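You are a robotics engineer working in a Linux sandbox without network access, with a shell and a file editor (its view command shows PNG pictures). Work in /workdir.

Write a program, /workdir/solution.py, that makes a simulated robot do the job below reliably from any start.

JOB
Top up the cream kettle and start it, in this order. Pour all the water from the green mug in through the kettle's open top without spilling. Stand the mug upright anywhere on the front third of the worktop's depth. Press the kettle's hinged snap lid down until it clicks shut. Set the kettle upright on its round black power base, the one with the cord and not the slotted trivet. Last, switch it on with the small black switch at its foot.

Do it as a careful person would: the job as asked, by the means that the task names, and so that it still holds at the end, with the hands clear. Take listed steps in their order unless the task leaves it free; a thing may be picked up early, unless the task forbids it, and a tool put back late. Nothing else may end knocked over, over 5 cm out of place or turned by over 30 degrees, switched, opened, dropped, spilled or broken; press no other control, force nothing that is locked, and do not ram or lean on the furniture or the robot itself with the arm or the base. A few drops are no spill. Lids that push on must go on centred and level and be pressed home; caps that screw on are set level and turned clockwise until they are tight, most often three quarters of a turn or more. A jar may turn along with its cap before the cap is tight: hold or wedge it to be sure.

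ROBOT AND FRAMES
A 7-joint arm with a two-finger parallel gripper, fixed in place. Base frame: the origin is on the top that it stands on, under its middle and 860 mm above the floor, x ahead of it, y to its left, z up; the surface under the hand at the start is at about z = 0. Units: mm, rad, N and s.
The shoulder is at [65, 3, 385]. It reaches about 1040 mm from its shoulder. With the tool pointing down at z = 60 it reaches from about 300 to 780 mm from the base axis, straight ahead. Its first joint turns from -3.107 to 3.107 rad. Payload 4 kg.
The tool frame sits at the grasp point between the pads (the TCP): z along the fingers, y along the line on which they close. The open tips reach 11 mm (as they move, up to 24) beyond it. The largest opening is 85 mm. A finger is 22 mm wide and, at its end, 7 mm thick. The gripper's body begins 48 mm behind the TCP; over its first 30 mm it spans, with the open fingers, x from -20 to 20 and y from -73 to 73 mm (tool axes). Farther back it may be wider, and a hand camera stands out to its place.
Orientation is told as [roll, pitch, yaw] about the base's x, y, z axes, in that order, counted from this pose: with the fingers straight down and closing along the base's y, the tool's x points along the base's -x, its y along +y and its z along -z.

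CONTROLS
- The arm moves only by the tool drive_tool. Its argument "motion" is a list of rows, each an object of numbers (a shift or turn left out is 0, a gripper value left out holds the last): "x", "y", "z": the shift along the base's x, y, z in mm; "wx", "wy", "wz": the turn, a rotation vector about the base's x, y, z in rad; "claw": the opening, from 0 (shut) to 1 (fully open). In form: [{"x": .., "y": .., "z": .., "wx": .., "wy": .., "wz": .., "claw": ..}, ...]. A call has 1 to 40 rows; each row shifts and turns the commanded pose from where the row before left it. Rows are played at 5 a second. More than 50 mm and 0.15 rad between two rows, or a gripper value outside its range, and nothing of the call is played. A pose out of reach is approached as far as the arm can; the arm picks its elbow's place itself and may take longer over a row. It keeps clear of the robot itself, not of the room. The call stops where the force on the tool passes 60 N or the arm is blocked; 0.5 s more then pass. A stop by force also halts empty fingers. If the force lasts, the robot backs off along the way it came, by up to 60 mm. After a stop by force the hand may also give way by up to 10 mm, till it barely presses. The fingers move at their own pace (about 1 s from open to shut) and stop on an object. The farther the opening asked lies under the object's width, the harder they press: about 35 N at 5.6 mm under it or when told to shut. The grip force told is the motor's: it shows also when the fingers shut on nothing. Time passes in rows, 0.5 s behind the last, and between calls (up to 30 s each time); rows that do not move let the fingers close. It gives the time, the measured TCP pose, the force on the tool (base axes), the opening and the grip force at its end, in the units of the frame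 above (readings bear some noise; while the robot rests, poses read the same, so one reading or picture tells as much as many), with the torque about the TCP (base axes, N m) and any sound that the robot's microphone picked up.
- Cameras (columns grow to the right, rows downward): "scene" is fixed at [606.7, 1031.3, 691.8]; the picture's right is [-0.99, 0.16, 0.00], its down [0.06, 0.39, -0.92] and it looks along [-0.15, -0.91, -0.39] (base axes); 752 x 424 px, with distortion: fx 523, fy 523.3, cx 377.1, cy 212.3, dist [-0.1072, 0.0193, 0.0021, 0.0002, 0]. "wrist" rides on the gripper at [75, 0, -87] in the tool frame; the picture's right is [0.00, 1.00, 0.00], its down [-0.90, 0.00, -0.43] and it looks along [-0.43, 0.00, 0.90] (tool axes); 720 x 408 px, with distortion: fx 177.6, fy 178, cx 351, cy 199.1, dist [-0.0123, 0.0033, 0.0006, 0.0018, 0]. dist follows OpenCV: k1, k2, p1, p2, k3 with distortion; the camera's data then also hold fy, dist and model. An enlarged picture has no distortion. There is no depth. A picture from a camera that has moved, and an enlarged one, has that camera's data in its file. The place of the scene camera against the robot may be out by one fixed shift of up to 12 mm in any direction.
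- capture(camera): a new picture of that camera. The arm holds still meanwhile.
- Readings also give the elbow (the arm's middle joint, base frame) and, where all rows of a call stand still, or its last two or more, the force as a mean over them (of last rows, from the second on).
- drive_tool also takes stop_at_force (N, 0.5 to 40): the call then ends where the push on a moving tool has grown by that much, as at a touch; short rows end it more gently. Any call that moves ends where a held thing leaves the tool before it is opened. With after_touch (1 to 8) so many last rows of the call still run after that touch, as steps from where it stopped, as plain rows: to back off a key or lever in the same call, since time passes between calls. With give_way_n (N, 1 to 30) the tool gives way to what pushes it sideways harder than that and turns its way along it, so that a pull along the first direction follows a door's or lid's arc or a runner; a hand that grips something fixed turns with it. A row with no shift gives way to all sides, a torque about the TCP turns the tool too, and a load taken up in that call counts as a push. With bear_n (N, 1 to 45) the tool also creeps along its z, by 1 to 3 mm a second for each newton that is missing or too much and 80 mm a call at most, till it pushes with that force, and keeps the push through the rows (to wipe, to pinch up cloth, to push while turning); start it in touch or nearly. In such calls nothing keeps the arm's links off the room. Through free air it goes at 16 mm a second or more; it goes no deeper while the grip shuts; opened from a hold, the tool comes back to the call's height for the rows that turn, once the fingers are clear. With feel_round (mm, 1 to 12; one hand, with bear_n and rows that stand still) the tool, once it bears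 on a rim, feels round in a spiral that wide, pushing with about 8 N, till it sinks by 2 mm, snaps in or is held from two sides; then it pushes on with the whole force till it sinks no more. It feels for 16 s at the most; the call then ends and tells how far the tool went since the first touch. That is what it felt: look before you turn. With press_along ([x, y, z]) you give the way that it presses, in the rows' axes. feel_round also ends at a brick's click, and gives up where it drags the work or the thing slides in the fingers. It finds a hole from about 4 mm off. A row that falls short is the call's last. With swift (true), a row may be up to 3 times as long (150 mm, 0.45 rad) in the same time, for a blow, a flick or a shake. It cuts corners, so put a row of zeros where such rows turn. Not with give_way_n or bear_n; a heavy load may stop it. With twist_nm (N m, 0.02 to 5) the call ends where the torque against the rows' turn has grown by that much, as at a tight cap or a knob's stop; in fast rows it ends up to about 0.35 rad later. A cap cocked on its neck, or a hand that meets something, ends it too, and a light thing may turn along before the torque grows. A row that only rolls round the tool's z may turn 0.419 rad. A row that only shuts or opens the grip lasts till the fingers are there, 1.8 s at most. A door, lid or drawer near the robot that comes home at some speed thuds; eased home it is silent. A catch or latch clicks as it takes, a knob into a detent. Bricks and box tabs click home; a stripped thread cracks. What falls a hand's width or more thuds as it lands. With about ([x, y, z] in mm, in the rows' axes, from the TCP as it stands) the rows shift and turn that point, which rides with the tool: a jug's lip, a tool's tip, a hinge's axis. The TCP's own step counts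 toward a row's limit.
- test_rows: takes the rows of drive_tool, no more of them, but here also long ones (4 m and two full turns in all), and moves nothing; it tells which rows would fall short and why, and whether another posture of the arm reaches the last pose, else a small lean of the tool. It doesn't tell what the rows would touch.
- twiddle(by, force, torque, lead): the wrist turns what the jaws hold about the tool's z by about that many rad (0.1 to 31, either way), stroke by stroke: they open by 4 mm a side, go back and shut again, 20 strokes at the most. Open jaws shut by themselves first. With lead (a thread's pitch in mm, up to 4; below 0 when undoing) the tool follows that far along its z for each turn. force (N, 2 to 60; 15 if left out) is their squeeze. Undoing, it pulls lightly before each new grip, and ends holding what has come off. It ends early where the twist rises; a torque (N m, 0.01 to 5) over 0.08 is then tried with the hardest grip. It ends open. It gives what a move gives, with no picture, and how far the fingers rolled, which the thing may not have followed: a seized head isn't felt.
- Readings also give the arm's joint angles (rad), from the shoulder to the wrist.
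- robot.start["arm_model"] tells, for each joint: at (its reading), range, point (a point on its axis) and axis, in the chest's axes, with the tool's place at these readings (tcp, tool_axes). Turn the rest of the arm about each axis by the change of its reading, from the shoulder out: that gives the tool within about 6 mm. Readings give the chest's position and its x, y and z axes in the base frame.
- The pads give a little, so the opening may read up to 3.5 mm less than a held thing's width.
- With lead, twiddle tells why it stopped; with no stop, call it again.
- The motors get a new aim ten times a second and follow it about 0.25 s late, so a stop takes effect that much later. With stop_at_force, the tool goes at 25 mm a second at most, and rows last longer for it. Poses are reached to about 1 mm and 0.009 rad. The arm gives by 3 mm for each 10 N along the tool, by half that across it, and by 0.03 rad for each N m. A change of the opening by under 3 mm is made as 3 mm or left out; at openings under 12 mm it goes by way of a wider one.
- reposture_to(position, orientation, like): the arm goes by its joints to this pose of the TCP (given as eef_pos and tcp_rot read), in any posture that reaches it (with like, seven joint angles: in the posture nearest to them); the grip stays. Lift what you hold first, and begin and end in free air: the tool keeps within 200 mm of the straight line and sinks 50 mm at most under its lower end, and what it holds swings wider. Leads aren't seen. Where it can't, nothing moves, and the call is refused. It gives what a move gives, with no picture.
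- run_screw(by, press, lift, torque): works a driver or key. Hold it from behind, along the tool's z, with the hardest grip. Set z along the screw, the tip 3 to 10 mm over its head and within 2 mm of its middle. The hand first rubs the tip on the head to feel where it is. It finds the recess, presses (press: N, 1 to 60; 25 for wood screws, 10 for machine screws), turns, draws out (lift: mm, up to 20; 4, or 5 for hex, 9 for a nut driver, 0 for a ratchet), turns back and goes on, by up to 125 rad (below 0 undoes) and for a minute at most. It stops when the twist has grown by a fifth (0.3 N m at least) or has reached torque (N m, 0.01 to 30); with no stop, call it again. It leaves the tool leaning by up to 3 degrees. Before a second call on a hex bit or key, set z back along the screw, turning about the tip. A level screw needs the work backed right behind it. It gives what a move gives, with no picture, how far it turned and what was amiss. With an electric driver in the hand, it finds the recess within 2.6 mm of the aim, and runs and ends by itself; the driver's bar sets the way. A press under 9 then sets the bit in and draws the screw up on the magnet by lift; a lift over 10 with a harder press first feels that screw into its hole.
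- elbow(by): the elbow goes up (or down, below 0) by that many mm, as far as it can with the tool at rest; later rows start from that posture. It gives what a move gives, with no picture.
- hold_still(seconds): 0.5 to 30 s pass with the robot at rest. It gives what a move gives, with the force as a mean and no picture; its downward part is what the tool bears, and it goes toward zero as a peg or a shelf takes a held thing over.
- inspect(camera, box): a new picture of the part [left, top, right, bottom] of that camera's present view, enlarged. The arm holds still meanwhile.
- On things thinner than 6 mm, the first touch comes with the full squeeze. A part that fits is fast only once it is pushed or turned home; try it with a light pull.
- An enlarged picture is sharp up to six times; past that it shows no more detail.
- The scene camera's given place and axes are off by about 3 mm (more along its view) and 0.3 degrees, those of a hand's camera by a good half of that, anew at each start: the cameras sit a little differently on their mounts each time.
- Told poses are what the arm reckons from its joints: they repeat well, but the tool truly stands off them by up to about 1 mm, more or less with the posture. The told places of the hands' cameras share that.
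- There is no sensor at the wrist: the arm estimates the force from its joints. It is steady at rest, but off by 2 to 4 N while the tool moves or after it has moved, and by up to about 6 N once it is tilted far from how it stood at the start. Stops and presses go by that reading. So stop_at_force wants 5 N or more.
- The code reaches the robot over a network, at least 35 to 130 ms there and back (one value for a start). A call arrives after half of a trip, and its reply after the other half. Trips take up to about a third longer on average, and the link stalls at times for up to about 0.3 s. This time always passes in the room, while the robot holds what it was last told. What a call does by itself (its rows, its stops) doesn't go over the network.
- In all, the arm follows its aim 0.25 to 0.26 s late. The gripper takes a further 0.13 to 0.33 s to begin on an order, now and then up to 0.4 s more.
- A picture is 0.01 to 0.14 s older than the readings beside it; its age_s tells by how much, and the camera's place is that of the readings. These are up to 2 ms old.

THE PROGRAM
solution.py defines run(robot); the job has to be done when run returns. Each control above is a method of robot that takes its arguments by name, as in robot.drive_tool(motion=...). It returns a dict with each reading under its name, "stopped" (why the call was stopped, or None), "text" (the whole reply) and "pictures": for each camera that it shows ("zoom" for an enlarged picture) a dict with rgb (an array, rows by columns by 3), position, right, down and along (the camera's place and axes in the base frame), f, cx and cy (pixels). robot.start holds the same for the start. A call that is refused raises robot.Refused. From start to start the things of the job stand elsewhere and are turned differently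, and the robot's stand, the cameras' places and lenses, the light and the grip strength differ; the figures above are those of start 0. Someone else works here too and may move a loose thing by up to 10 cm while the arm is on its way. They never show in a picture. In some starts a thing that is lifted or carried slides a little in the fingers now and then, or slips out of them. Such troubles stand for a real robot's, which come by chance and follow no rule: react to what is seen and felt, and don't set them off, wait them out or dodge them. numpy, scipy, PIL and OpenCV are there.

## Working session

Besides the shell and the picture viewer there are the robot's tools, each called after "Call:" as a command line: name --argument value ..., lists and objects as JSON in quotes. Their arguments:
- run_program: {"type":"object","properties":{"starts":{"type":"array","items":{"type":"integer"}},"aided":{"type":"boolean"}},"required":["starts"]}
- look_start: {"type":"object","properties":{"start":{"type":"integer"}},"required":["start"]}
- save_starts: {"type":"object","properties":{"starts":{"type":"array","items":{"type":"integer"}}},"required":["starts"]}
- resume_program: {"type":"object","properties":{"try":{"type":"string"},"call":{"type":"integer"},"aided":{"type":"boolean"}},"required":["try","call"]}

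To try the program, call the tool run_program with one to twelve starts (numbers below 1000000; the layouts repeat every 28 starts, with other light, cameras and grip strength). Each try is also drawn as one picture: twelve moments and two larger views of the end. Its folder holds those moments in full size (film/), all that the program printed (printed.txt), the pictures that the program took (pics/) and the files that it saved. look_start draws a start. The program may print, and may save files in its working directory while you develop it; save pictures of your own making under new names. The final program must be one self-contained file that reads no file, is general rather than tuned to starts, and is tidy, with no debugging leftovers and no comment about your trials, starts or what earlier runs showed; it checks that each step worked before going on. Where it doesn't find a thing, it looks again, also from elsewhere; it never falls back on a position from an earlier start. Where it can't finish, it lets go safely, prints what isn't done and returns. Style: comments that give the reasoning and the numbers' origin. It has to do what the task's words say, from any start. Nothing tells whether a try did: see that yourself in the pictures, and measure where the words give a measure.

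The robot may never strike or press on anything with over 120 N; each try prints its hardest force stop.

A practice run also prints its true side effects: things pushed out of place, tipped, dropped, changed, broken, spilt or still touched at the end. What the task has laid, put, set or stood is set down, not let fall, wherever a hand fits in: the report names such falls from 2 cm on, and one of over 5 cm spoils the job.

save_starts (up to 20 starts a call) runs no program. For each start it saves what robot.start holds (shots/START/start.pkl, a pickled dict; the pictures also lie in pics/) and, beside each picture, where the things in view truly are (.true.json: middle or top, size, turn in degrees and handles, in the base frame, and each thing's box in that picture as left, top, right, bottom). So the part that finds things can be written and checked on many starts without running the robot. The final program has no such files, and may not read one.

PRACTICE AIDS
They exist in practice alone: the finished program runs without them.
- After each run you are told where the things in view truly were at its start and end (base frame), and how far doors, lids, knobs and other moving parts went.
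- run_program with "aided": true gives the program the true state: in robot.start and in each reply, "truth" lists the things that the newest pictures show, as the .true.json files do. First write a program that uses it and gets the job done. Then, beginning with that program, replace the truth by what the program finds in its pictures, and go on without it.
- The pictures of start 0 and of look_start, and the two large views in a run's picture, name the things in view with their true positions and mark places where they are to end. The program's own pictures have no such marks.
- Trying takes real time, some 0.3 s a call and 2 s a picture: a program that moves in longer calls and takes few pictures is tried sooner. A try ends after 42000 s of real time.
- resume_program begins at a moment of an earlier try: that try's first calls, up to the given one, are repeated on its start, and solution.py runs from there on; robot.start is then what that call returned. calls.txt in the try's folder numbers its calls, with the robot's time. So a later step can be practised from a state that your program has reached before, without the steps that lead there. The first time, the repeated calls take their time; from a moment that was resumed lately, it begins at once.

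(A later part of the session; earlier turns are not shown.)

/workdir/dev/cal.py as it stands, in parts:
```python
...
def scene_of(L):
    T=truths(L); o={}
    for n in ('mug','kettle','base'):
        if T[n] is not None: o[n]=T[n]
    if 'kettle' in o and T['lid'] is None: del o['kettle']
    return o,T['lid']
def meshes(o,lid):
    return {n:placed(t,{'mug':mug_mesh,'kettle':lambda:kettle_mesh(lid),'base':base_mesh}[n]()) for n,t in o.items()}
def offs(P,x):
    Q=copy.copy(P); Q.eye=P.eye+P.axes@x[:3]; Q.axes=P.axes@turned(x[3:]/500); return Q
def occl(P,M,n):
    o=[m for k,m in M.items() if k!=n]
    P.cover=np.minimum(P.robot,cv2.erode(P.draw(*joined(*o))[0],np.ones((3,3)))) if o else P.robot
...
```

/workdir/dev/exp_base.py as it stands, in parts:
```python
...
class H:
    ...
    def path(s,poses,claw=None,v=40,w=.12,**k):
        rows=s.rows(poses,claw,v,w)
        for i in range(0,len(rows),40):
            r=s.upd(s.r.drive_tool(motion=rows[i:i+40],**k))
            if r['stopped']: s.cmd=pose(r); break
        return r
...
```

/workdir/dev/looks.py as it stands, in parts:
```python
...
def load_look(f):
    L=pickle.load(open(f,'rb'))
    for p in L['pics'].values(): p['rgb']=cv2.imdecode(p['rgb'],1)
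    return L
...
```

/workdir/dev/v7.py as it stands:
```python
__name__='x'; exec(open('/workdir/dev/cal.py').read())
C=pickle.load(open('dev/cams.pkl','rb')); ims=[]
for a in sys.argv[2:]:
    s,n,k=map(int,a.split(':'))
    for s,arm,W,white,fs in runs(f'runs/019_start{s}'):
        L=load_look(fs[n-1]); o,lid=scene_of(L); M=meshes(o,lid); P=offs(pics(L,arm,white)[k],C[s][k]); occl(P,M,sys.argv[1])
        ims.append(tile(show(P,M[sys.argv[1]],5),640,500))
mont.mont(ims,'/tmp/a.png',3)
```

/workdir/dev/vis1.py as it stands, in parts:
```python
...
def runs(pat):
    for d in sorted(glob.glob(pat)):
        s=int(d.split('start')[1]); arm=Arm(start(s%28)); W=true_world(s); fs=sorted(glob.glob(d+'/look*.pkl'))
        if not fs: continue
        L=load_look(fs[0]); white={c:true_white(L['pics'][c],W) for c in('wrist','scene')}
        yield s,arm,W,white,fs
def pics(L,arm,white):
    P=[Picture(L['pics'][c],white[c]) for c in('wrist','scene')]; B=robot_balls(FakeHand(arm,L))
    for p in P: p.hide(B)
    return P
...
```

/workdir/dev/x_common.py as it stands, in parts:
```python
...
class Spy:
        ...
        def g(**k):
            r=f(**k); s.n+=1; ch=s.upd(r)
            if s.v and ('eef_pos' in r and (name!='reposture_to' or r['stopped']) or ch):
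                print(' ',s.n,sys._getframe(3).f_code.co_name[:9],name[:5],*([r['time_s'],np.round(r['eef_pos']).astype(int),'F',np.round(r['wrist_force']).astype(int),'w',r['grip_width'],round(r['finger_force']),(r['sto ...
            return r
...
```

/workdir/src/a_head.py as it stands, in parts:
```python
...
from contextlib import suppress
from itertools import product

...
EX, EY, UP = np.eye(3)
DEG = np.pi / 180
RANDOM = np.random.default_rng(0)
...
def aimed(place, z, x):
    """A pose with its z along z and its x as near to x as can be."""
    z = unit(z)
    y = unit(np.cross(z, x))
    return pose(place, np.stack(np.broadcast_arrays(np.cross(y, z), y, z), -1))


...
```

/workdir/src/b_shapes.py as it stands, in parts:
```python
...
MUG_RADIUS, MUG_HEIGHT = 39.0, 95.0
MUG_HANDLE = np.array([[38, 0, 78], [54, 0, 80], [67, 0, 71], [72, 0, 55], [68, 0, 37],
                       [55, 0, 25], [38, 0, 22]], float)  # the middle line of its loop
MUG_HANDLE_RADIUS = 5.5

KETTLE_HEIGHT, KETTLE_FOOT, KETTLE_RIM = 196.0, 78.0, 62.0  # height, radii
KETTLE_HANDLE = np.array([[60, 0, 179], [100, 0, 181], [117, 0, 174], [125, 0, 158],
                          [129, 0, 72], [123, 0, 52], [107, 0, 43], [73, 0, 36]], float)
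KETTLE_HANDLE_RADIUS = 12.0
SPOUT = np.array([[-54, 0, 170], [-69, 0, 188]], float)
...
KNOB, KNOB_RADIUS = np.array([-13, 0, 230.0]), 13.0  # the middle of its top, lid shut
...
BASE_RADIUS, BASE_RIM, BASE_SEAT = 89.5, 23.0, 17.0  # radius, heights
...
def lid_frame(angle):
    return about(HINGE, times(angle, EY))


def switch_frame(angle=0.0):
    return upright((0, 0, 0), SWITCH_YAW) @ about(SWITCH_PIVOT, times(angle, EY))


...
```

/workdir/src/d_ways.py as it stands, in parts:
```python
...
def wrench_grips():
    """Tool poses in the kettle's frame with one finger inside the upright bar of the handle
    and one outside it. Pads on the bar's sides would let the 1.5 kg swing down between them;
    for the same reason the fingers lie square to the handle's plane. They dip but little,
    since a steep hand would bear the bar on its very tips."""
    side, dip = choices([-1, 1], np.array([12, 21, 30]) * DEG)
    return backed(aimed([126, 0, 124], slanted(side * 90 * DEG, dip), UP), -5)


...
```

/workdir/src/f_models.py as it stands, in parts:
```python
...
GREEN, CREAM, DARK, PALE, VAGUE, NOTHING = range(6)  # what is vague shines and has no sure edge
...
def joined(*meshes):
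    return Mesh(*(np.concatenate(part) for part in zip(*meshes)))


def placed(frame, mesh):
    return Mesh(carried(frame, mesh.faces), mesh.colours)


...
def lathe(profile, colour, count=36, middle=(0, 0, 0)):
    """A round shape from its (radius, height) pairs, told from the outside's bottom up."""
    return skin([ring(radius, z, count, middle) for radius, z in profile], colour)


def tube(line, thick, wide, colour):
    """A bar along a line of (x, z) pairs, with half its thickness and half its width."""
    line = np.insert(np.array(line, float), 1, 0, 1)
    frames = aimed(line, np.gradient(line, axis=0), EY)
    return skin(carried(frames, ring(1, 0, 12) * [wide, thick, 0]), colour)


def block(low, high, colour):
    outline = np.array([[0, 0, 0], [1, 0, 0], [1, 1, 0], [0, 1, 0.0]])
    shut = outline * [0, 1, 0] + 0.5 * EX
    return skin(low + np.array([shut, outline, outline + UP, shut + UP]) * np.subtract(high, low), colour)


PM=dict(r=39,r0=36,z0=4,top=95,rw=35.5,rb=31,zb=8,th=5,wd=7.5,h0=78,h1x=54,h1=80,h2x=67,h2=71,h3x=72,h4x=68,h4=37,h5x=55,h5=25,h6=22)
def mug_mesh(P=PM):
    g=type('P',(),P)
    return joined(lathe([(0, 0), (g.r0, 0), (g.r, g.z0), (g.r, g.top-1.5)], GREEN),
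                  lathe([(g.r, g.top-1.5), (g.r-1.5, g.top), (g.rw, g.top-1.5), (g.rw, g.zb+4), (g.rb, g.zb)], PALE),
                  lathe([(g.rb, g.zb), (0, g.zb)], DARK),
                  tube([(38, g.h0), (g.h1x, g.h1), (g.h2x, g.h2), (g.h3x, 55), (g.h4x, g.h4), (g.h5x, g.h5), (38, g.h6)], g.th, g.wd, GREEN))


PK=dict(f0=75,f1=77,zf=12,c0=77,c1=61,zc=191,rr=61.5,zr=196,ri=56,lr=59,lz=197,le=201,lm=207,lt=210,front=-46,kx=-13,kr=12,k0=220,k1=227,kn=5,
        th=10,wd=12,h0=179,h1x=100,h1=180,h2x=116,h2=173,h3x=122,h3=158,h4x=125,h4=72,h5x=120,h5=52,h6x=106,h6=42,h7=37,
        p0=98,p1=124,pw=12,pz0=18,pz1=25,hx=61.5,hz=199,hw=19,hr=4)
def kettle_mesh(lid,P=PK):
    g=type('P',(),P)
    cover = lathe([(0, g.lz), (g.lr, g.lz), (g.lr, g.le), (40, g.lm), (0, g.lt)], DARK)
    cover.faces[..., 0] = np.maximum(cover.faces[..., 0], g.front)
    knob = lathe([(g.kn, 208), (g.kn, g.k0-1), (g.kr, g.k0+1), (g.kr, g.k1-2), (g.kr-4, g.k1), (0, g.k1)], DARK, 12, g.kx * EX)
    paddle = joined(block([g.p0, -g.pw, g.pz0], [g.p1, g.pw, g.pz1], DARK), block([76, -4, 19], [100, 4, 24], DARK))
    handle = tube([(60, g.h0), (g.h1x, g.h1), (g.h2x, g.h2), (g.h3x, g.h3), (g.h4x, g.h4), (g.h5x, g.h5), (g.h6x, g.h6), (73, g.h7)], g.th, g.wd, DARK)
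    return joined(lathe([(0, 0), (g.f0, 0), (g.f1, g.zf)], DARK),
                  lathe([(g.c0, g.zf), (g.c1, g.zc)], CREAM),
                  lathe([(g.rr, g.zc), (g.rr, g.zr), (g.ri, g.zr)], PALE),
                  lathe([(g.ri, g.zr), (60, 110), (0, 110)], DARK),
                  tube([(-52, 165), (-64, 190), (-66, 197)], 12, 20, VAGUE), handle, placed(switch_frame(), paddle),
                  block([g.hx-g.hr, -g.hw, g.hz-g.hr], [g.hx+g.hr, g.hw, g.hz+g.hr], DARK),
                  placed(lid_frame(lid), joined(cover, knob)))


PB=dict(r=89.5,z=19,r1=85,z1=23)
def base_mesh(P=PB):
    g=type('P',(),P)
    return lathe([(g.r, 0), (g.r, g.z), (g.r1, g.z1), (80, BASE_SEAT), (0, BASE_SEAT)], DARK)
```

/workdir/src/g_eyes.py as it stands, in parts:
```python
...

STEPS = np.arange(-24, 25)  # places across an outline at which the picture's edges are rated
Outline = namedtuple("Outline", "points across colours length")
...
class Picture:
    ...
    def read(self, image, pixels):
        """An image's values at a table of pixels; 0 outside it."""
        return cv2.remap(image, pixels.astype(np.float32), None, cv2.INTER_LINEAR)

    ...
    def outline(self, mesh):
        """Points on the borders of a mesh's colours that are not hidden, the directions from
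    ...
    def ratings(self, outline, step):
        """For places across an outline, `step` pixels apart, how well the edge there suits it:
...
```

View /tmp/a.png

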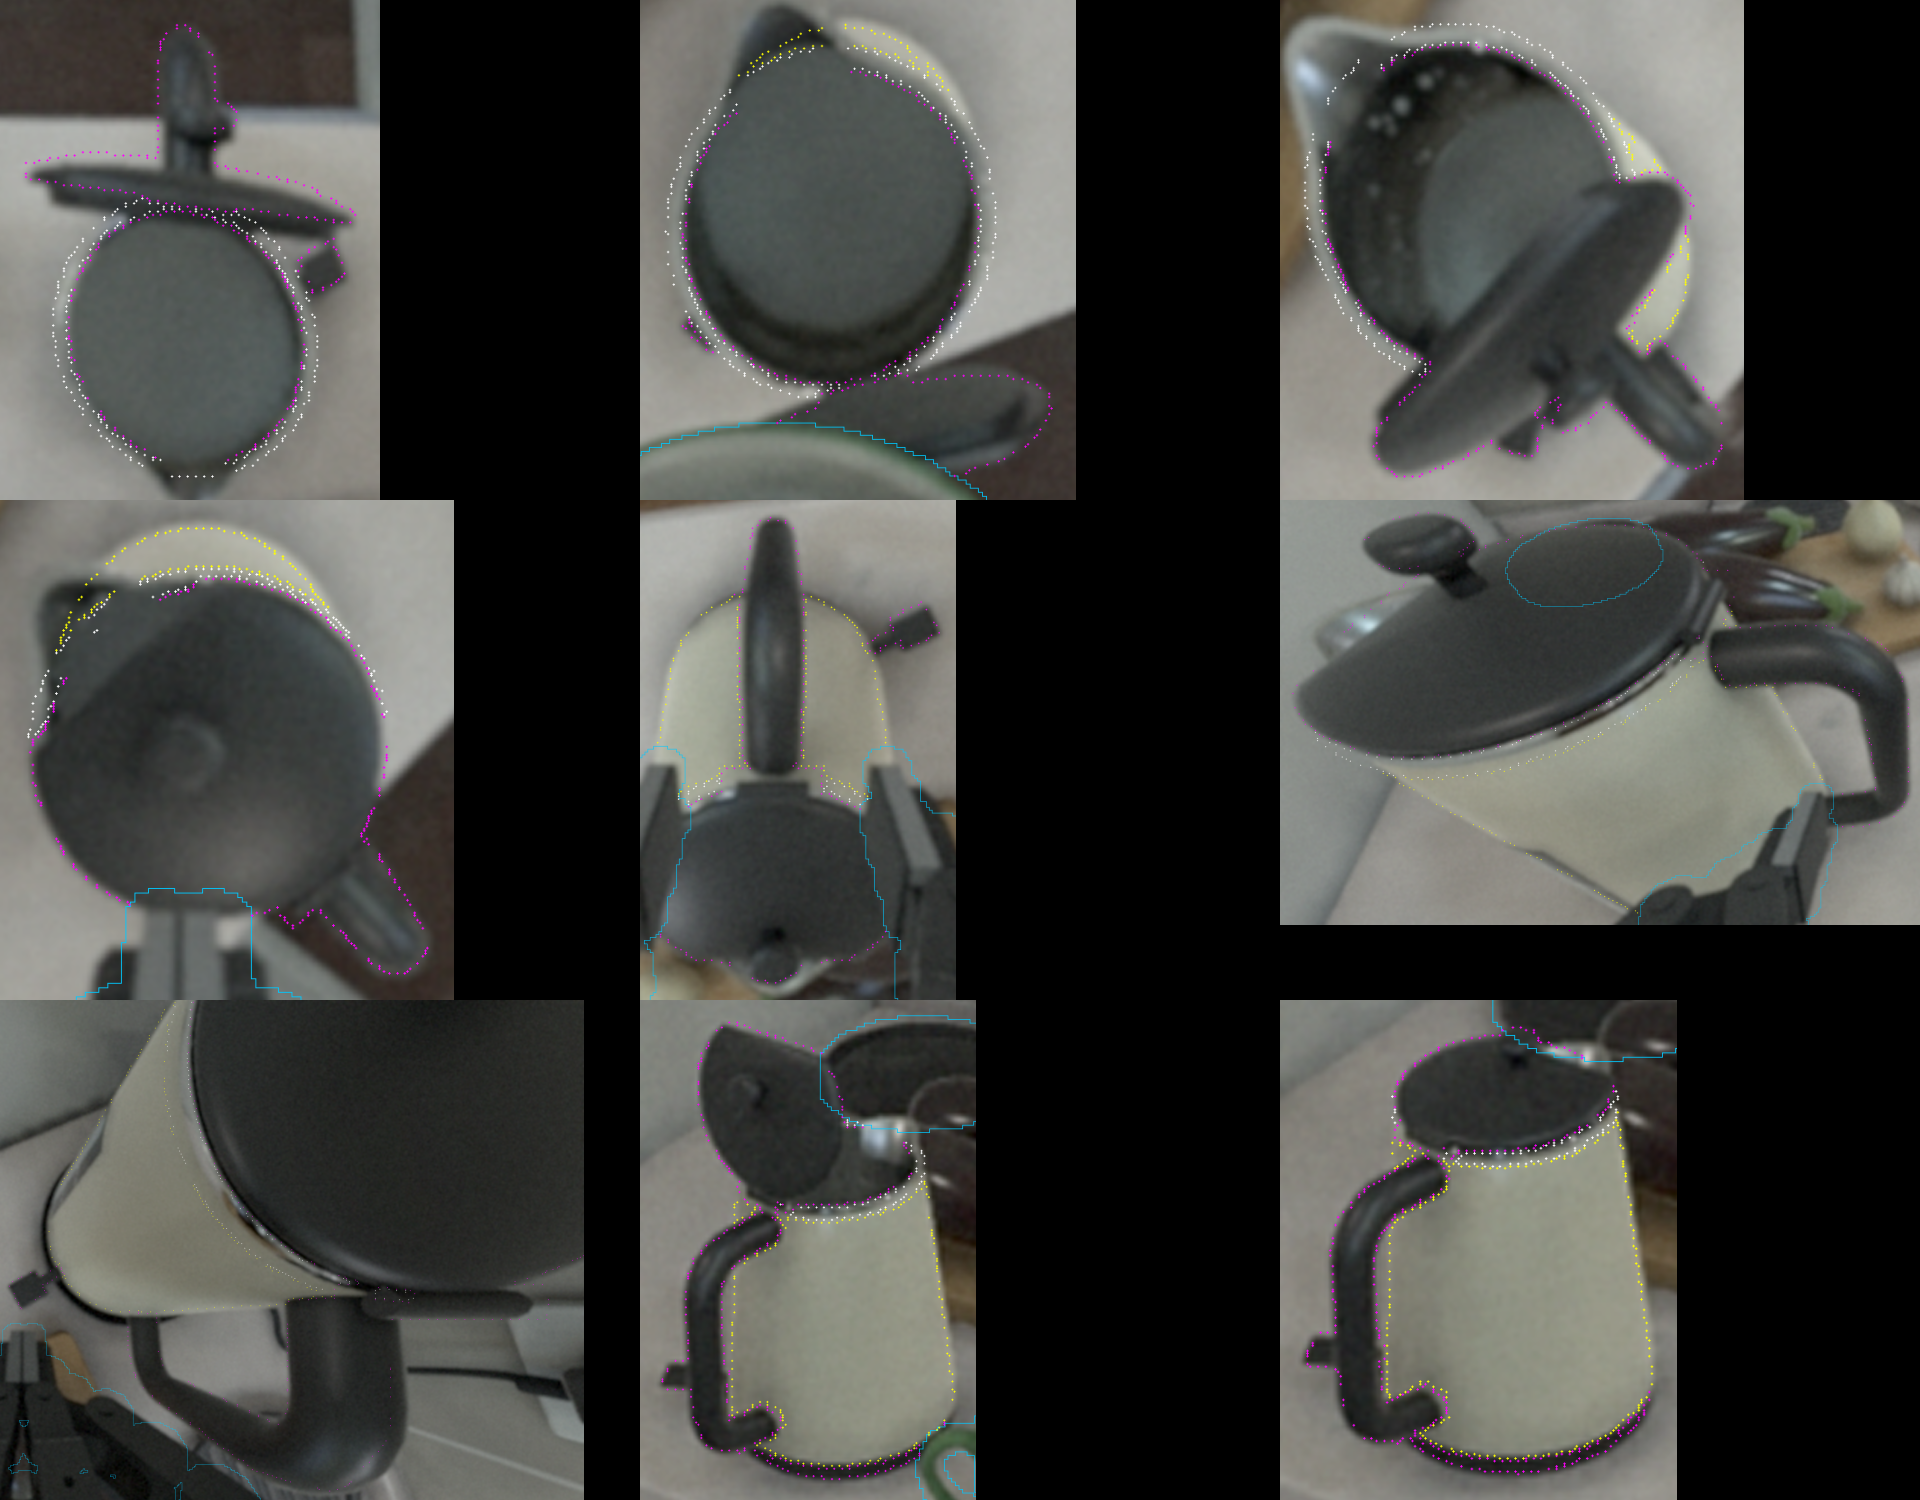

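```bash
cd /workdir && export OMP_NUM_THREADS=1 OPENBLAS_NUM_THREADS=1 && python - <<'E'
s=open('src/f_models.py').read()
s=s.replace("c1=61,zc=191,rr=61.5,zr=196,ri=56,lr=59,lz=197,le=201,lm=207,lt=210,","c1=61,zc=193,rr=60.5,zr=196,ri=56,sr=53,sz=190,lr=59,lz=197,le=199,lm=205,lt=208,")
s=s.replace("lathe([(0, g.lz), (g.lr, g.lz),","lathe([(0, g.sz), (g.sr, g.sz), (g.sr, g.lz), (g.lr, g.lz),")
s=s.replace("tube([(-52, 165), (-64, 190), (-66, 197)], 12, 20, VAGUE)","lathe([(12, 160), (26, 197), (0, 197)], VAGUE, 12, -53 * EX)")
s=s.replace("hx=61.5,hz=199,hw=19,hr=4","hx=61,hz=199,hw=12,hr=3")
open('src/f_models.py','w').write(s)
E
cat > dev/cal2.py <<'E'
__name__='x'; exec(open('/workdir/dev/cal.py').read())
import os
C=pickle.load(open('dev/cams.pkl','rb')); name=sys.argv[1]; PP={'mug':PM,'kettle':PK,'base':PB}[name]; D=float(sys.argv[2])
fn=f'dev/par_{name}.json'
if os.path.exists(fn): PP.update(json.load(open(fn)))
for it in range(int(sys.argv[3])):
    keys=list(PP); E=np.zeros((len(keys),3)); cnt=0; cache={}
    def build(lid,k,d):
        key=(round((lid or 0)/DEG/3),k,d) if name=='kettle' else (k,d)
        if key not in cache:
            Q=dict(PP); Q[k]+=d; cache[key]=kettle_mesh(lid,Q) if name=='kettle' else mug_mesh(Q) if name=='mug' else base_mesh(Q)
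        return cache[key]
    for s,arm,W,white,fs in runs('runs/019_*'):
        for f in fs[1:]:
            if RANDOM.uniform()>float(sys.argv[4]): continue
            L=load_look(f); o,lid=scene_of(L); M=meshes(o,lid); held=[c[1] for c in L['calls'] if c[0]=='in_hand']
            if name not in o or name in held and (name=='kettle'): continue
            for k,P0 in enumerate(pics(L,arm,white)):
                P=offs(P0,C[s][k]); occl(P,M,name); ol=P.outline(M[name])
                if len(ol.points)*ol.length<(150 if name=='base' else 300) or k==1 and RANDOM.uniform()>.5: continue
                cnt+=1; wgt=min(1,900/(len(ol.points)*ol.length))
                def ev(m):
                    ol=P.outline(placed(o[name],m))
                    return P.ratings(ol,.5)[:,23:26].mean(1).sum()*ol.length*wgt if len(ol.points)>3 else 0
                e0=ev(build(lid,keys[0],0))
                for i,key in enumerate(keys): E[i]+=[ev(build(lid,key,-D)),e0,ev(build(lid,key,D))]
    E/=cnt; out=[]
    for i,key in enumerate(keys):
        a,b,c=E[i]; curv=max(2*b-a-c,0)+.35*D; st=np.clip((c-a)/2/curv,-1,1)*D*.7; PP[key]=round(PP[key]+st,2); out.append(f'{key}={PP[key]:.1f}({st:+.1f})')
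    print(it,cnt,'%.1f'%E[0,1],' '.join(out),flush=True); json.dump(PP,open(fn,'w'))
E
sed -i 's/^STEPS = np.arange(-24, 25)/STEPS = np.arange(-24, 25)/' src/g_eyes.py
(time python dev/cal2.py kettle 1.5 4 .5 > /tmp/k.txt 2>&1 &) ; (python dev/cal2.py mug 1.2 3 .6; python dev/cal2.py base 1.5 3 1) 2>&1 | tail -8
```

```text
0 154 119.5 r=38.3(-0.7) r0=35.9(-0.1) z0=4.8(+0.8) top=95.8(+0.8) rw=35.7(+0.2) rb=31.8(+0.8) zb=8.8(+0.8) th=5.8(+0.8) wd=7.4(-0.1) h0=78.3(+0.3) h1x=54.2(+0.3) h1=80.8(+0.8) h2x=67.8(+0.8) h2=71.8(+0.8) h3x=72.3(+0.3) h4x=67.7(-0.3) h4=37.0(+0.0) h5x=55.0(-0.0) h5=24.9(-0.1) h6=21.7(-0.3)
1 150 134.4 r=38.3(-0.0) r0=36.1(+0.3) z0=5.4(+0.5) top=96.7(+0.8) rw=36.1(+0.4) rb=32.7(+0.8) zb=9.7(+0.8) th=5.7(-0.1) wd=7.3(-0.1) h0=78.4(+0.1) h1x=54.7(+0.5) h1=81.4(+0.6) h2x=68.7(+0.8) h2=72.2(+0.4) h3x=72.5(+0.1) h4x=67.4(-0.3) h4=37.1(+0.1) h5x=54.9(-0.0) h5=24.1(-0.8) h6=21.6(-0.1)
2 162 140.5 r=38.2(-0.1) r0=36.6(+0.5) z0=5.2(-0.2) top=97.3(+0.6) rw=36.5(+0.4) rb=33.5(+0.8) zb=10.5(+0.8) th=5.3(-0.4) wd=7.1(-0.2) h0=78.4(-0.1) h1x=54.6(-0.1) h1=81.8(+0.3) h2x=68.3(-0.4) h2=72.2(-0.0) h3x=72.8(+0.3) h4x=67.4(-0.1) h4=37.0(-0.1) h5x=55.0(+0.1) h5=23.8(-0.2) h6=21.6(-0.0)
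0 205 83.6 r=90.5(+1.0) z=20.1(+1.0) r1=86.0(+1.0) z1=24.1(+1.0)
1 208 85.8 r=90.5(+0.0) z=20.1(+0.0) r1=85.7(-0.4) z1=23.7(-0.4)
2 205 87.3 r=90.5(+0.0) z=20.2(+0.1) r1=85.6(-0.1) z1=23.5(-0.1)
```

```bash
cd /workdir && export OMP_NUM_THREADS=1 OPENBLAS_NUM_THREADS=1 && sed -i 's/^C=pickle.load(open(.dev\/cams.pkl.,.rb.)); ims=\[\]/C=pickle.load(open("dev\/cams.pkl","rb")); ims=[]\nimport os\nfor _n,_P in (("mug",PM),("kettle",PK),("base",PB)):\n    if os.path.exists(f"dev\/par_{_n}.json"): _P.update(json.load(open(f"dev\/par_{_n}.json")))/' dev/v7.py && python dev/v7.py mug 1:2:0 1:3:0 1:5:0 1:7:0 1:17:0 1:2:1 5:3:0 5:5:0 5:2:1; cat /tmp/k.txt
```

```text
0 137 238.2 f0=76.0(+1.0) f1=76.8(-0.2) zf=13.1(+1.0) c0=76.5(-0.5) c1=60.5(-0.5) zc=194.1(+1.0) rr=59.8(-0.7) zr=195.9(-0.0) ri=56.5(+0.5) sr=52.2(-0.8) sz=191.1(+1.0) lr=58.8(-0.2) lz=197.0(-0.0) le=199.5(+0.5) lm=205.1(+0.1) lt=208.0(+0.0) front=-45.0(+1.0) kx=-12.9(+0.1) kr=12.1(+0.1) k0=218.9(-1.0) k1=226.8(-0.2) kn=5.1(+0.1) th=10.6(+0.6) wd=11.8(-0.2) h0=177.9(-1.0) h1x=100.4(+0.4) h1=179.8(-0.2) h2x=116.2(+0.2) h2=172.9(-0.1) h3x=122.5(+0.4) h3=158.3(+0.3) h4x=125.7(+0.7) h4=71.8(-0.2) h5x=120.2(+0.2) h5=51.8(-0.2) h6x=106.2(+0.2) h6=41.6(-0.4) h7=37.0(-0.0) p0=97.4(-0.6) p1=125.0(+1.0) pw=12.0(-0.0) pz0=17.7(-0.3) pz1=24.9(-0.1) hx=60.7(-0.3) hz=199.6(+0.6) hw=12.4(+0.4) hr=2.7(-0.3)
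1 149 267.2 f0=77.1(+1.0) f1=76.5(-0.3) zf=14.1(+1.0) c0=76.6(+0.1) c1=60.3(-0.2) zc=193.8(-0.2) rr=60.0(+0.2) zr=195.8(-0.2) ri=56.6(+0.2) sr=51.9(-0.4) sz=191.6(+0.6) lr=58.8(-0.0) lz=196.9(-0.1) le=200.2(+0.7) lm=204.7(-0.4) lt=208.0(-0.0) front=-43.9(+1.0) kx=-12.3(+0.5) kr=12.0(-0.0) k0=218.4(-0.5) k1=226.6(-0.2) kn=6.0(+0.8) th=10.7(+0.1) wd=11.5(-0.2) h0=177.8(-0.1) h1x=100.7(+0.3) h1=179.9(+0.0) h2x=116.0(-0.2) h2=172.9(+0.0) h3x=122.2(-0.2) h3=157.8(-0.4) h4x=126.2(+0.4) h4=71.5(-0.3) h5x=120.4(+0.2) h5=51.9(+0.1) h6x=106.3(+0.1) h6=42.1(+0.5) h7=37.2(+0.2) p0=97.6(+0.2) p1=125.1(+0.1) pw=11.9(-0.1) pz0=17.9(+0.2) pz1=24.6(-0.3) hx=60.8(+0.1) hz=199.7(+0.0) hw=12.8(+0.3) hr=3.0(+0.3)
```

View /tmp/a.png

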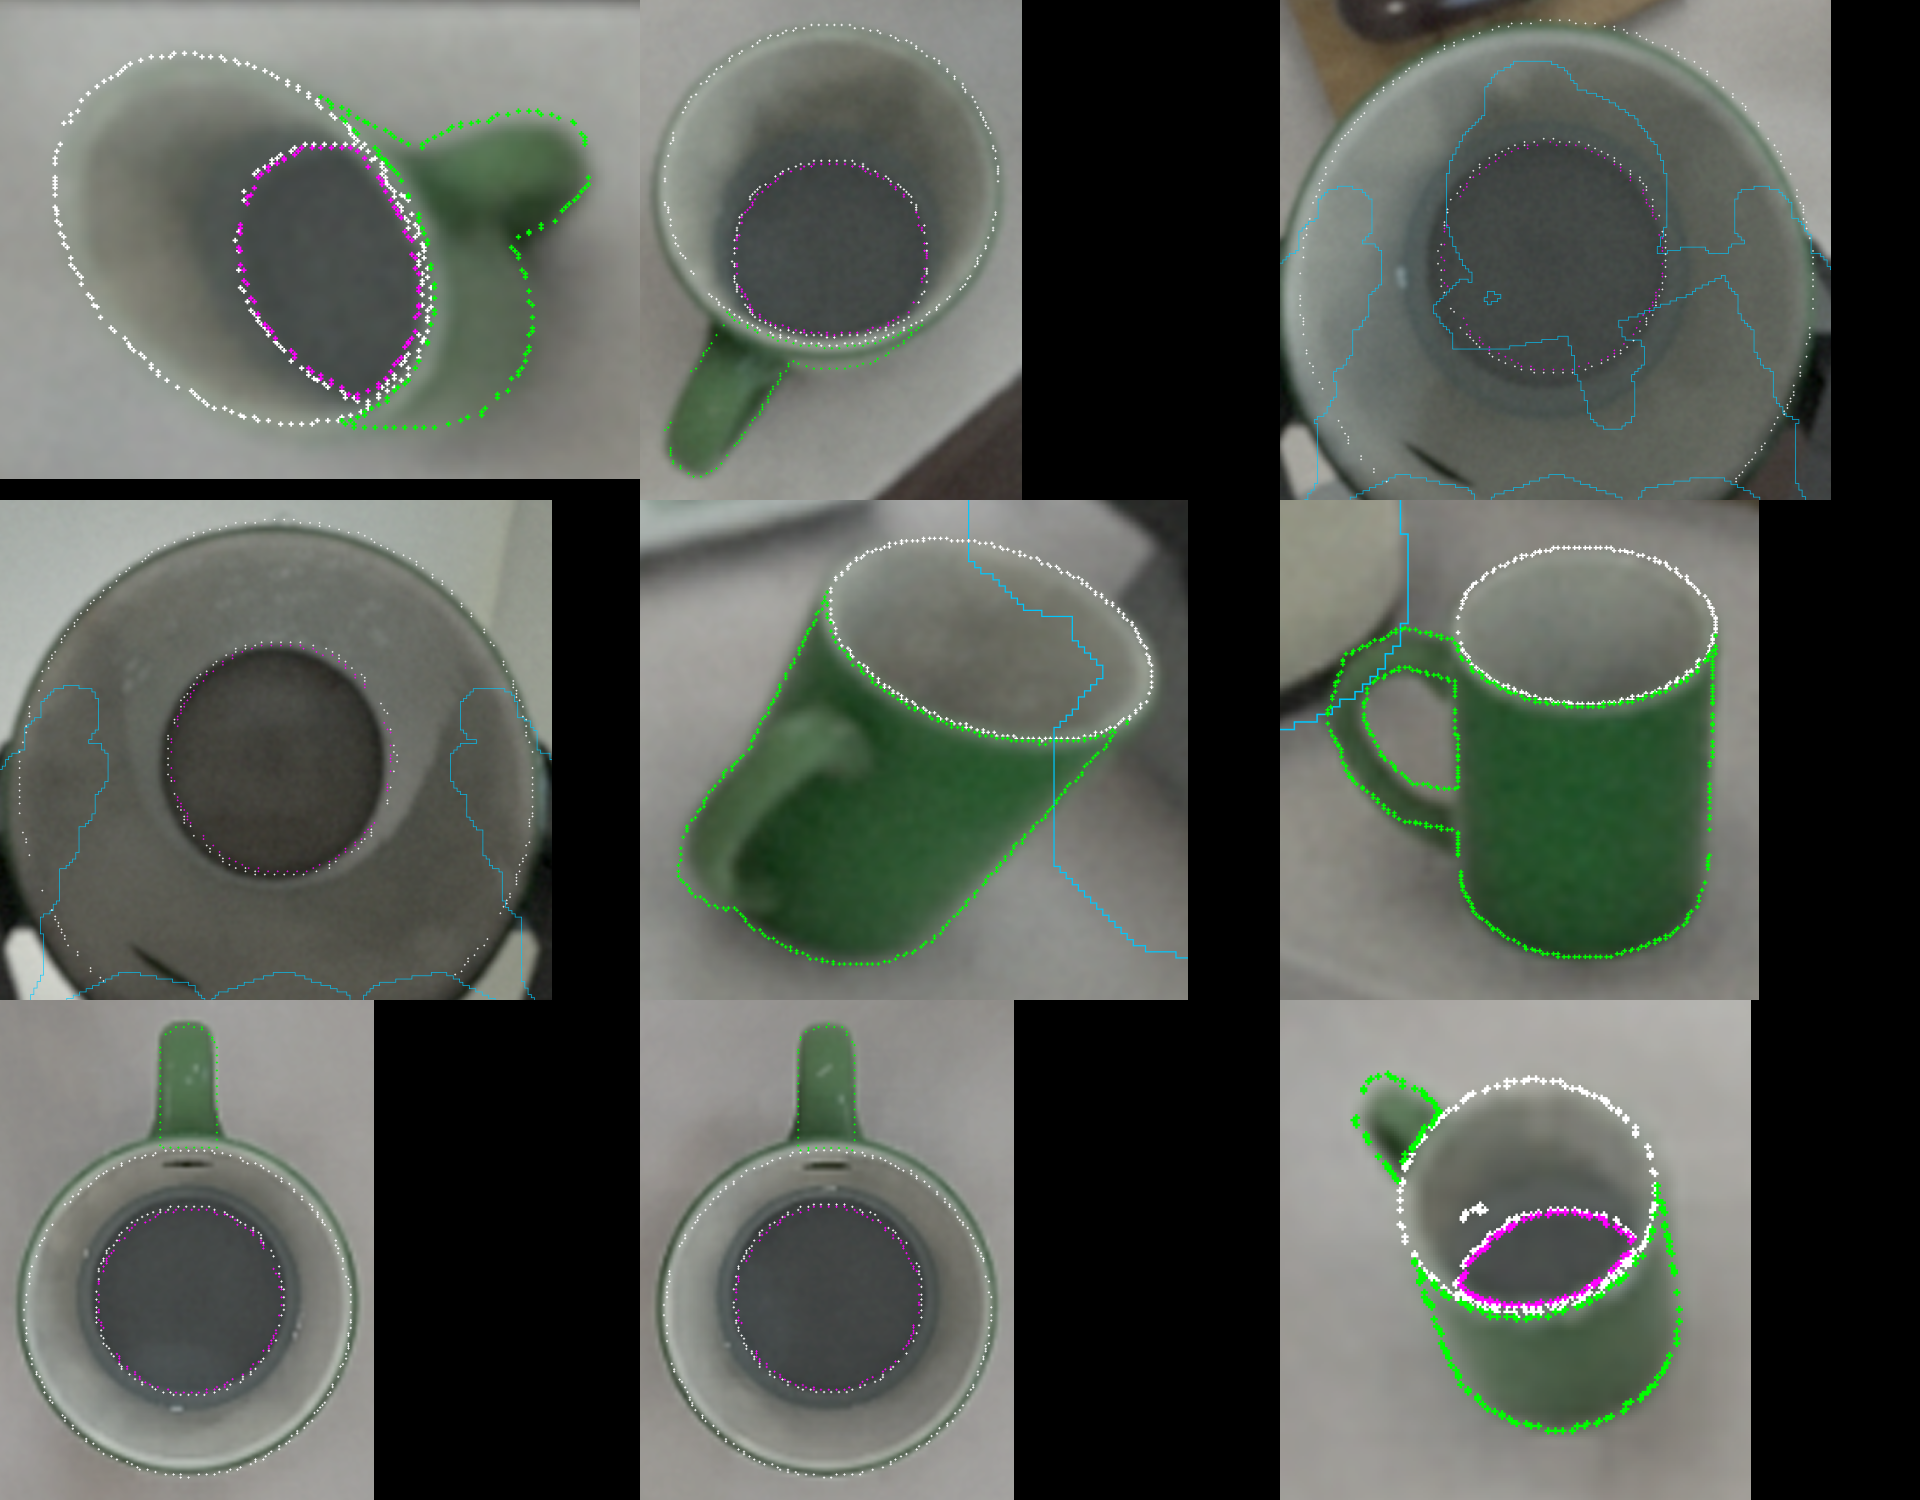

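```bash
cd /workdir && export OMP_NUM_THREADS=1 OPENBLAS_NUM_THREADS=1 && python - <<'E'
import json
s=open('src/f_models.py').read()
s=s.replace("PM=dict(r=39,","PM=dict(rt=39.3,ri=37.5,r=39,")
s=s.replace("(g.r, g.z0), (g.r, g.top-1.5)], GREEN)","(g.r, g.z0), (g.rt, g.top-1.5), (g.ri, g.top)], GREEN)")
s=s.replace("lathe([(g.r, g.top-1.5), (g.r-1.5, g.top), (g.rw, g.top-1.5), (g.rw, g.zb+4)","lathe([(g.ri, g.top), (g.rw, g.top-1.5), (g.rw, g.zb+4)")
open('src/f_models.py','w').write(s)
p=json.load(open('dev/par_mug.json')); p.update(top=95.5,rb=34,zb=8,rw=36); json.dump(p,open('dev/par_mug.json','w'))
E
python dev/cal2.py mug 0.8 4 .6; tail -5 /tmp/k.txt
```

```text
0 148 144.8 rt=39.9(+0.6) ri=37.5(-0.0) r=37.7(-0.5) r0=36.5(-0.1) z0=5.3(+0.1) top=95.7(+0.2) rw=35.4(-0.6) rb=34.6(+0.6) zb=8.0(-0.0) th=5.3(+0.0) wd=7.2(+0.1) h0=78.6(+0.2) h1x=54.8(+0.2) h1=81.8(+0.1) h2x=68.3(+0.0) h2=72.3(+0.1) h3x=72.9(+0.1) h4x=67.2(-0.2) h4=37.0(+0.0) h5x=55.0(-0.0) h5=24.0(+0.1) h6=21.6(+0.1)
1 157 148.0 rt=40.4(+0.6) ri=37.4(-0.1) r=37.6(-0.1) r0=36.5(+0.1) z0=5.7(+0.4) top=96.0(+0.3) rw=35.4(-0.1) rb=35.1(+0.6) zb=8.0(-0.0) th=5.3(+0.0) wd=7.1(-0.1) h0=78.9(+0.3) h1x=54.8(+0.0) h1=81.9(+0.1) h2x=68.7(+0.4) h2=71.8(-0.6) h3x=73.0(+0.1) h4x=67.1(-0.1) h4=37.0(+0.0) h5x=55.2(+0.2) h5=23.9(-0.0) h6=21.1(-0.6)
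2 169 149.7 rt=40.5(+0.1) ri=37.4(-0.0) r=37.5(-0.1) r0=36.5(-0.1) z0=5.6(-0.1) top=95.4(-0.6) rw=35.1(-0.2) rb=35.7(+0.6) zb=8.5(+0.6) th=4.8(-0.6) wd=6.7(-0.4) h0=78.8(-0.1) h1x=54.6(-0.2) h1=82.2(+0.3) h2x=68.9(+0.2) h2=72.3(+0.5) h3x=73.1(+0.2) h4x=66.8(-0.3) h4=37.0(-0.1) h5x=54.8(-0.4) h5=23.8(-0.2) h6=20.9(-0.1)
3 170 157.8 rt=40.6(+0.1) ri=37.5(+0.1) r=36.9(-0.6) r0=36.5(+0.0) z0=5.7(+0.1) top=95.3(-0.2) rw=35.1(+0.0) rb=35.8(+0.1) zb=8.8(+0.3) th=5.0(+0.3) wd=7.1(+0.4) h0=78.7(-0.1) h1x=55.0(+0.4) h1=82.3(+0.0) h2x=69.0(+0.1) h2=72.3(+0.0) h3x=73.2(+0.1) h4x=66.8(-0.1) h4=36.9(-0.0) h5x=54.8(+0.0) h5=23.5(-0.3) h6=20.9(-0.0)
0 137 238.2 f0=76.0(+1.0) f1=76.8(-0.2) zf=13.1(+1.0) c0=76.5(-0.5) c1=60.5(-0.5) zc=194.1(+1.0) rr=59.8(-0.7) zr=195.9(-0.0) ri=56.5(+0.5) sr=52.2(-0.8) sz=191.1(+1.0) lr=58.8(-0.2) lz=197.0(-0.0) le=199.5(+0.5) lm=205.1(+0.1) lt=208.0(+0.0) front=-45.0(+1.0) kx=-12.9(+0.1) kr=12.1(+0.1) k0=218.9(-1.0) k1=226.8(-0.2) kn=5.1(+0.1) th=10.6(+0.6) wd=11.8(-0.2) h0=177.9(-1.0) h1x=100.4(+0.4) h1=179.8(-0.2) h2x=116.2(+0.2) h2=172.9(-0.1) h3x=122.5(+0.4) h3=158.3(+0.3) h4x=125.7(+0.7) h4=71.8(-0.2) h5x=120.2(+0.2) h5=51.8(-0.2) h6x=106.2(+0.2) h6=41.6(-0.4) h7=37.0(-0.0) p0=97.4(-0.6) p1=125.0(+1.0) pw=12.0(-0.0) pz0=17.7(-0.3) pz1=24.9(-0.1) hx=60.7(-0.3) hz=199.6(+0.6) hw=12.4(+0.4) hr=2.7(-0.3)
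1 149 267.2 f0=77.1(+1.0) f1=76.5(-0.3) zf=14.1(+1.0) c0=76.6(+0.1) c1=60.3(-0.2) zc=193.8(-0.2) rr=60.0(+0.2) zr=195.8(-0.2) ri=56.6(+0.2) sr=51.9(-0.4) sz=191.6(+0.6) lr=58.8(-0.0) lz=196.9(-0.1) le=200.2(+0.7) lm=204.7(-0.4) lt=208.0(-0.0) front=-43.9(+1.0) kx=-12.3(+0.5) kr=12.0(-0.0) k0=218.4(-0.5) k1=226.6(-0.2) kn=6.0(+0.8) th=10.7(+0.1) wd=11.5(-0.2) h0=177.8(-0.1) h1x=100.7(+0.3) h1=179.9(+0.0) h2x=116.0(-0.2) h2=172.9(+0.0) h3x=122.2(-0.2) h3=157.8(-0.4) h4x=126.2(+0.4) h4=71.5(-0.3) h5x=120.4(+0.2) h5=51.9(+0.1) h6x=106.3(+0.1) h6=42.1(+0.5) h7=37.2(+0.2) p0=97.6(+0.2) p1=125.1(+0.1) pw=11.9(-0.1) pz0=17.9(+0.2) pz1=24.6(-0.3) hx=60.8(+0.1) hz=199.7(+0.0) hw=12.8(+0.3) hr=3.0(+0.3)
2 137 258.3 f0=78.0(+0.9) f1=76.4(-0.1) zf=15.2(+1.0) c0=76.8(+0.2) c1=60.1(-0.2) zc=194.0(+0.1) rr=59.5(-0.5) zr=195.7(-0.1) ri=56.7(+0.0) sr=51.1(-0.8) sz=192.7(+1.0) lr=58.7(-0.1) lz=197.0(+0.0) le=200.2(+0.0) lm=204.5(-0.3) lt=207.9(-0.1) front=-42.9(+1.0) kx=-12.5(-0.2) kr=12.0(-0.0) k0=218.2(-0.3) k1=226.6(-0.1) kn=5.7(-0.2) th=10.9(+0.2) wd=11.4(-0.2) h0=177.4(-0.4) h1x=100.8(+0.1) h1=179.9(+0.1) h2x=115.8(-0.2) h2=172.8(-0.1) h3x=122.0(-0.2) h3=157.3(-0.6) h4x=126.7(+0.5) h4=71.4(-0.1) h5x=120.1(-0.3) h5=51.9(+0.0) h6x=106.4(+0.1) h6=41.7(-0.4) h7=36.3(-0.9) p0=98.4(+0.8) p1=126.1(+1.0) pw=12.6(+0.7) pz0=18.0(+0.1) pz1=24.3(-0.3) hx=60.7(-0.1) hz=200.3(+0.6) hw=13.8(+1.0) hr=2.9(-0.1)
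3 153 273.6 f0=79.0(+1.0) f1=76.8(+0.4) zf=15.1(-0.0) c0=77.5(+0.7) c1=60.1(-0.0) zc=193.8(-0.2) rr=59.6(+0.2) zr=195.6(-0.1) ri=56.7(+0.0) sr=52.1(+1.0) sz=192.1(-0.5) lr=58.9(+0.2) lz=197.0(+0.0) le=201.3(+1.0) lm=203.7(-0.7) lt=207.8(-0.1) front=-42.1(+0.8) kx=-12.5(-0.0) kr=12.0(-0.0) k0=218.2(+0.0) k1=226.5(-0.0) kn=5.6(-0.1) th=11.2(+0.2) wd=11.3(-0.1) h0=177.3(-0.1) h1x=100.9(+0.1) h1=180.4(+0.5) h2x=115.5(-0.3) h2=172.3(-0.5) h3x=121.6(-0.5) h3=157.2(-0.1) h4x=126.9(+0.3) h4=71.3(-0.1) h5x=120.5(+0.5) h5=52.1(+0.2) h6x=106.2(-0.2) h6=41.7(+0.0) h7=36.1(-0.2) p0=97.8(-0.7) p1=126.3(+0.2) pw=12.8(+0.1) pz0=17.9(-0.1) pz1=23.8(-0.4) hx=60.7(+0.0) hz=200.0(-0.3) hw=13.4(-0.4) hr=3.1(+0.2)
```

```bash
cd /workdir && export OMP_NUM_THREADS=1 OPENBLAS_NUM_THREADS=1 && cp src/f_models.py dev/f_models_param.py && python - <<'E'
s=open('src/f_models.py').read()
s=s[:s.index('PM=dict(')]
s=s.replace('''    """A bar along a line of (x, z) pairs, with half its thickness and half its width."""
    line = np.insert(np.array(line, float), 1, 0, 1)
''','''    """A bar along a line in the x-z plane, with half its thickness and half its width."""
''')
s+='''@cache
def kettle_mesh(lid):
    cover = lathe([(0, 192), (52, 192), (52, 197), (59, 197), (59, 200.5), (40, 204.5), (0, 208)], DARK)
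    cover.faces[..., 0] = np.maximum(cover.faces[..., 0], -42)
    knob = lathe([(5.5, 207), (5.5, 217), (12, 219), (12, 224.5), (8, 226.5), (0, 226.5)], DARK, 12, KNOB * EX)
    switch = joined(block([98, -12.7, 18], [126, 12.7, 24], DARK), block([76, -4, 19], [100, 4, 24], DARK))
    return joined(lathe([(0, 0), (79, 0), (77, 15)], DARK),  # foot
                  lathe([(77.5, 15), (60, 194)], CREAM),  # body
                  lathe([(59.7, 194), (59.7, 195.7), (56.7, 195.7)], PALE),  # steel rim
                  lathe([(56.7, 195.7), (60, 110), (0, 110)], DARK),  # inside
                  lathe([(12, 160), (26, 197), (0, 197)], VAGUE, 12, -53 * EX),  # steel spout
                  block([57.7, -13.4, 197], [63.7, 13.4, 203], DARK),  # hinge
                  tube(KETTLE_HANDLE, 11.2, 11.4, DARK), placed(switch_frame(), switch),
                  placed(lid_frame(lid), joined(cover, knob)))


MUG_MESH = joined(lathe([(0, 0), (36.5, 0), (37.2, 6), (40.5, 94), (37.5, 95.4)], GREEN),
                  lathe([(37.5, 95.4), (35.3, 94), (35.3, 9)], PALE),
                  lathe([(35.3, 9), (0, 9)], DARK), tube(MUG_HANDLE, 5.1, 7.1, GREEN))
BASE_MESH = lathe([(90.5, 0), (90.5, 20), (85.6, 23.5), (80, BASE_SEAT), (0, BASE_SEAT)], DARK)


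def mesh_of(name, lid):
    return {"mug": MUG_MESH, "base": BASE_MESH}.get(name) or kettle_mesh(lid)
'''
open('src/f_models.py','w').write(s)
s=open('src/a_head.py').read()
s=s.replace("from itertools import product","from functools import cache\nfrom itertools import product")
open('src/a_head.py','w').write(s)
s=open('src/b_shapes.py').read()
a=s.index('MUG_HANDLE = np'); b=s.index('MUG_HANDLE_RADIUS =')
s=s[:a]+'''MUG_HANDLE = np.array([[38, 0, 78.7], [55, 0, 82], [69, 0, 72], [73, 0, 55], [67, 0, 37],
                       [55, 0, 23.7], [38, 0, 21]])  # the middle line of its loop
'''+s[b:]
a=s.index('KETTLE_HANDLE = np'); b=s.index('KETTLE_HANDLE_RADIUS =')
s=s[:a]+'''KETTLE_HANDLE = np.array([[60, 0, 177.4], [101, 0, 180.3], [115.6, 0, 172.5], [121.8, 0, 157],
                          [127, 0, 71], [120.4, 0, 52], [106, 0, 41.7], [73, 0, 36]])
'''+s[b:]
open('src/b_shapes.py','w').write(s)
s=open('src/d_ways.py').read()
s=s.replace("aimed([126, 0, 124]","aimed([125, 0, 124]")
open('src/d_ways.py','w').write(s)
E
cat >> dev/vis1.py <<'E'
mug_mesh=lambda:MUG_MESH
base_mesh=lambda:BASE_MESH
E
sed -i '/^for _n,_P in/,+1d' dev/v7.py
python dev/cal.py 2 && python dev/v7.py kettle 1:2:0 1:6:0 1:10:0 1:12:0 1:18:0 1:17:0 1:22:0 1:2:1 1:12:1
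```

```text
1 [ 0.6 -0.8  1.2 -1.4  1.3 -1.5] [ 0.9 -2.9 -1.8 -3.6 -0.1  0.3]
10 [ 0.2  1.2 -1.7  1.8 -0.3  0.8] [-1.9  4.   8.3 -1.8  0.9  0.6]
13 [ 1.8  0.4 -0.3 -0.4  1.4 -1.7] [-1.5  2.3 -4.3 -1.9  1.2 -4.5]
2 [ 1.4  0.4 -2.7 -1.7 -0.5  0.8] [-2.2  2.5  5.2 -3.2  0.4 -0.1]
21 [ 0.8  1.7  0.1 -1.8  1.5  0.2] [ 1.9  6.3  1.1 -0.4 -1.5  1.2]
235 [-1.4  2.2  1.5 -1.4 -0.8  0.8] [ 1.9  0.3 -2.7 -0.3  1.5  2.8]
319 [ 2.1  0.7  1.4  0.6 -3.4 -0.1] [-1.8  4.4 -2.1 -1.  -0.4  2.5]
4 [-0.9  0.7  1.9 -2.3 -0.2  1.2] [-3.5  4.9 11.   0.9  2.8  0.7]
5 [ 0.8  0.1  0.6 -3.1  1.4  0.7] [ 0.2  4.1  8.4 -1.3  0.8  1.3]
6 [-0.9  1.1  1.5 -0.7  2.8 -1.9] [ 1.7  6.7  5.4 -2.  -0.7  0.8]
7 [-1.4  1.5 -3.  -0.3  0.8 -0.5] [-6.4 11.4  7.9  4.8  0.7  1.4]
8 [-2.5  2.4 -0.5 -1.3  0.6 -0.1] [ 4.   6.4  0.9 -3.4 -2.  -0.5]
```

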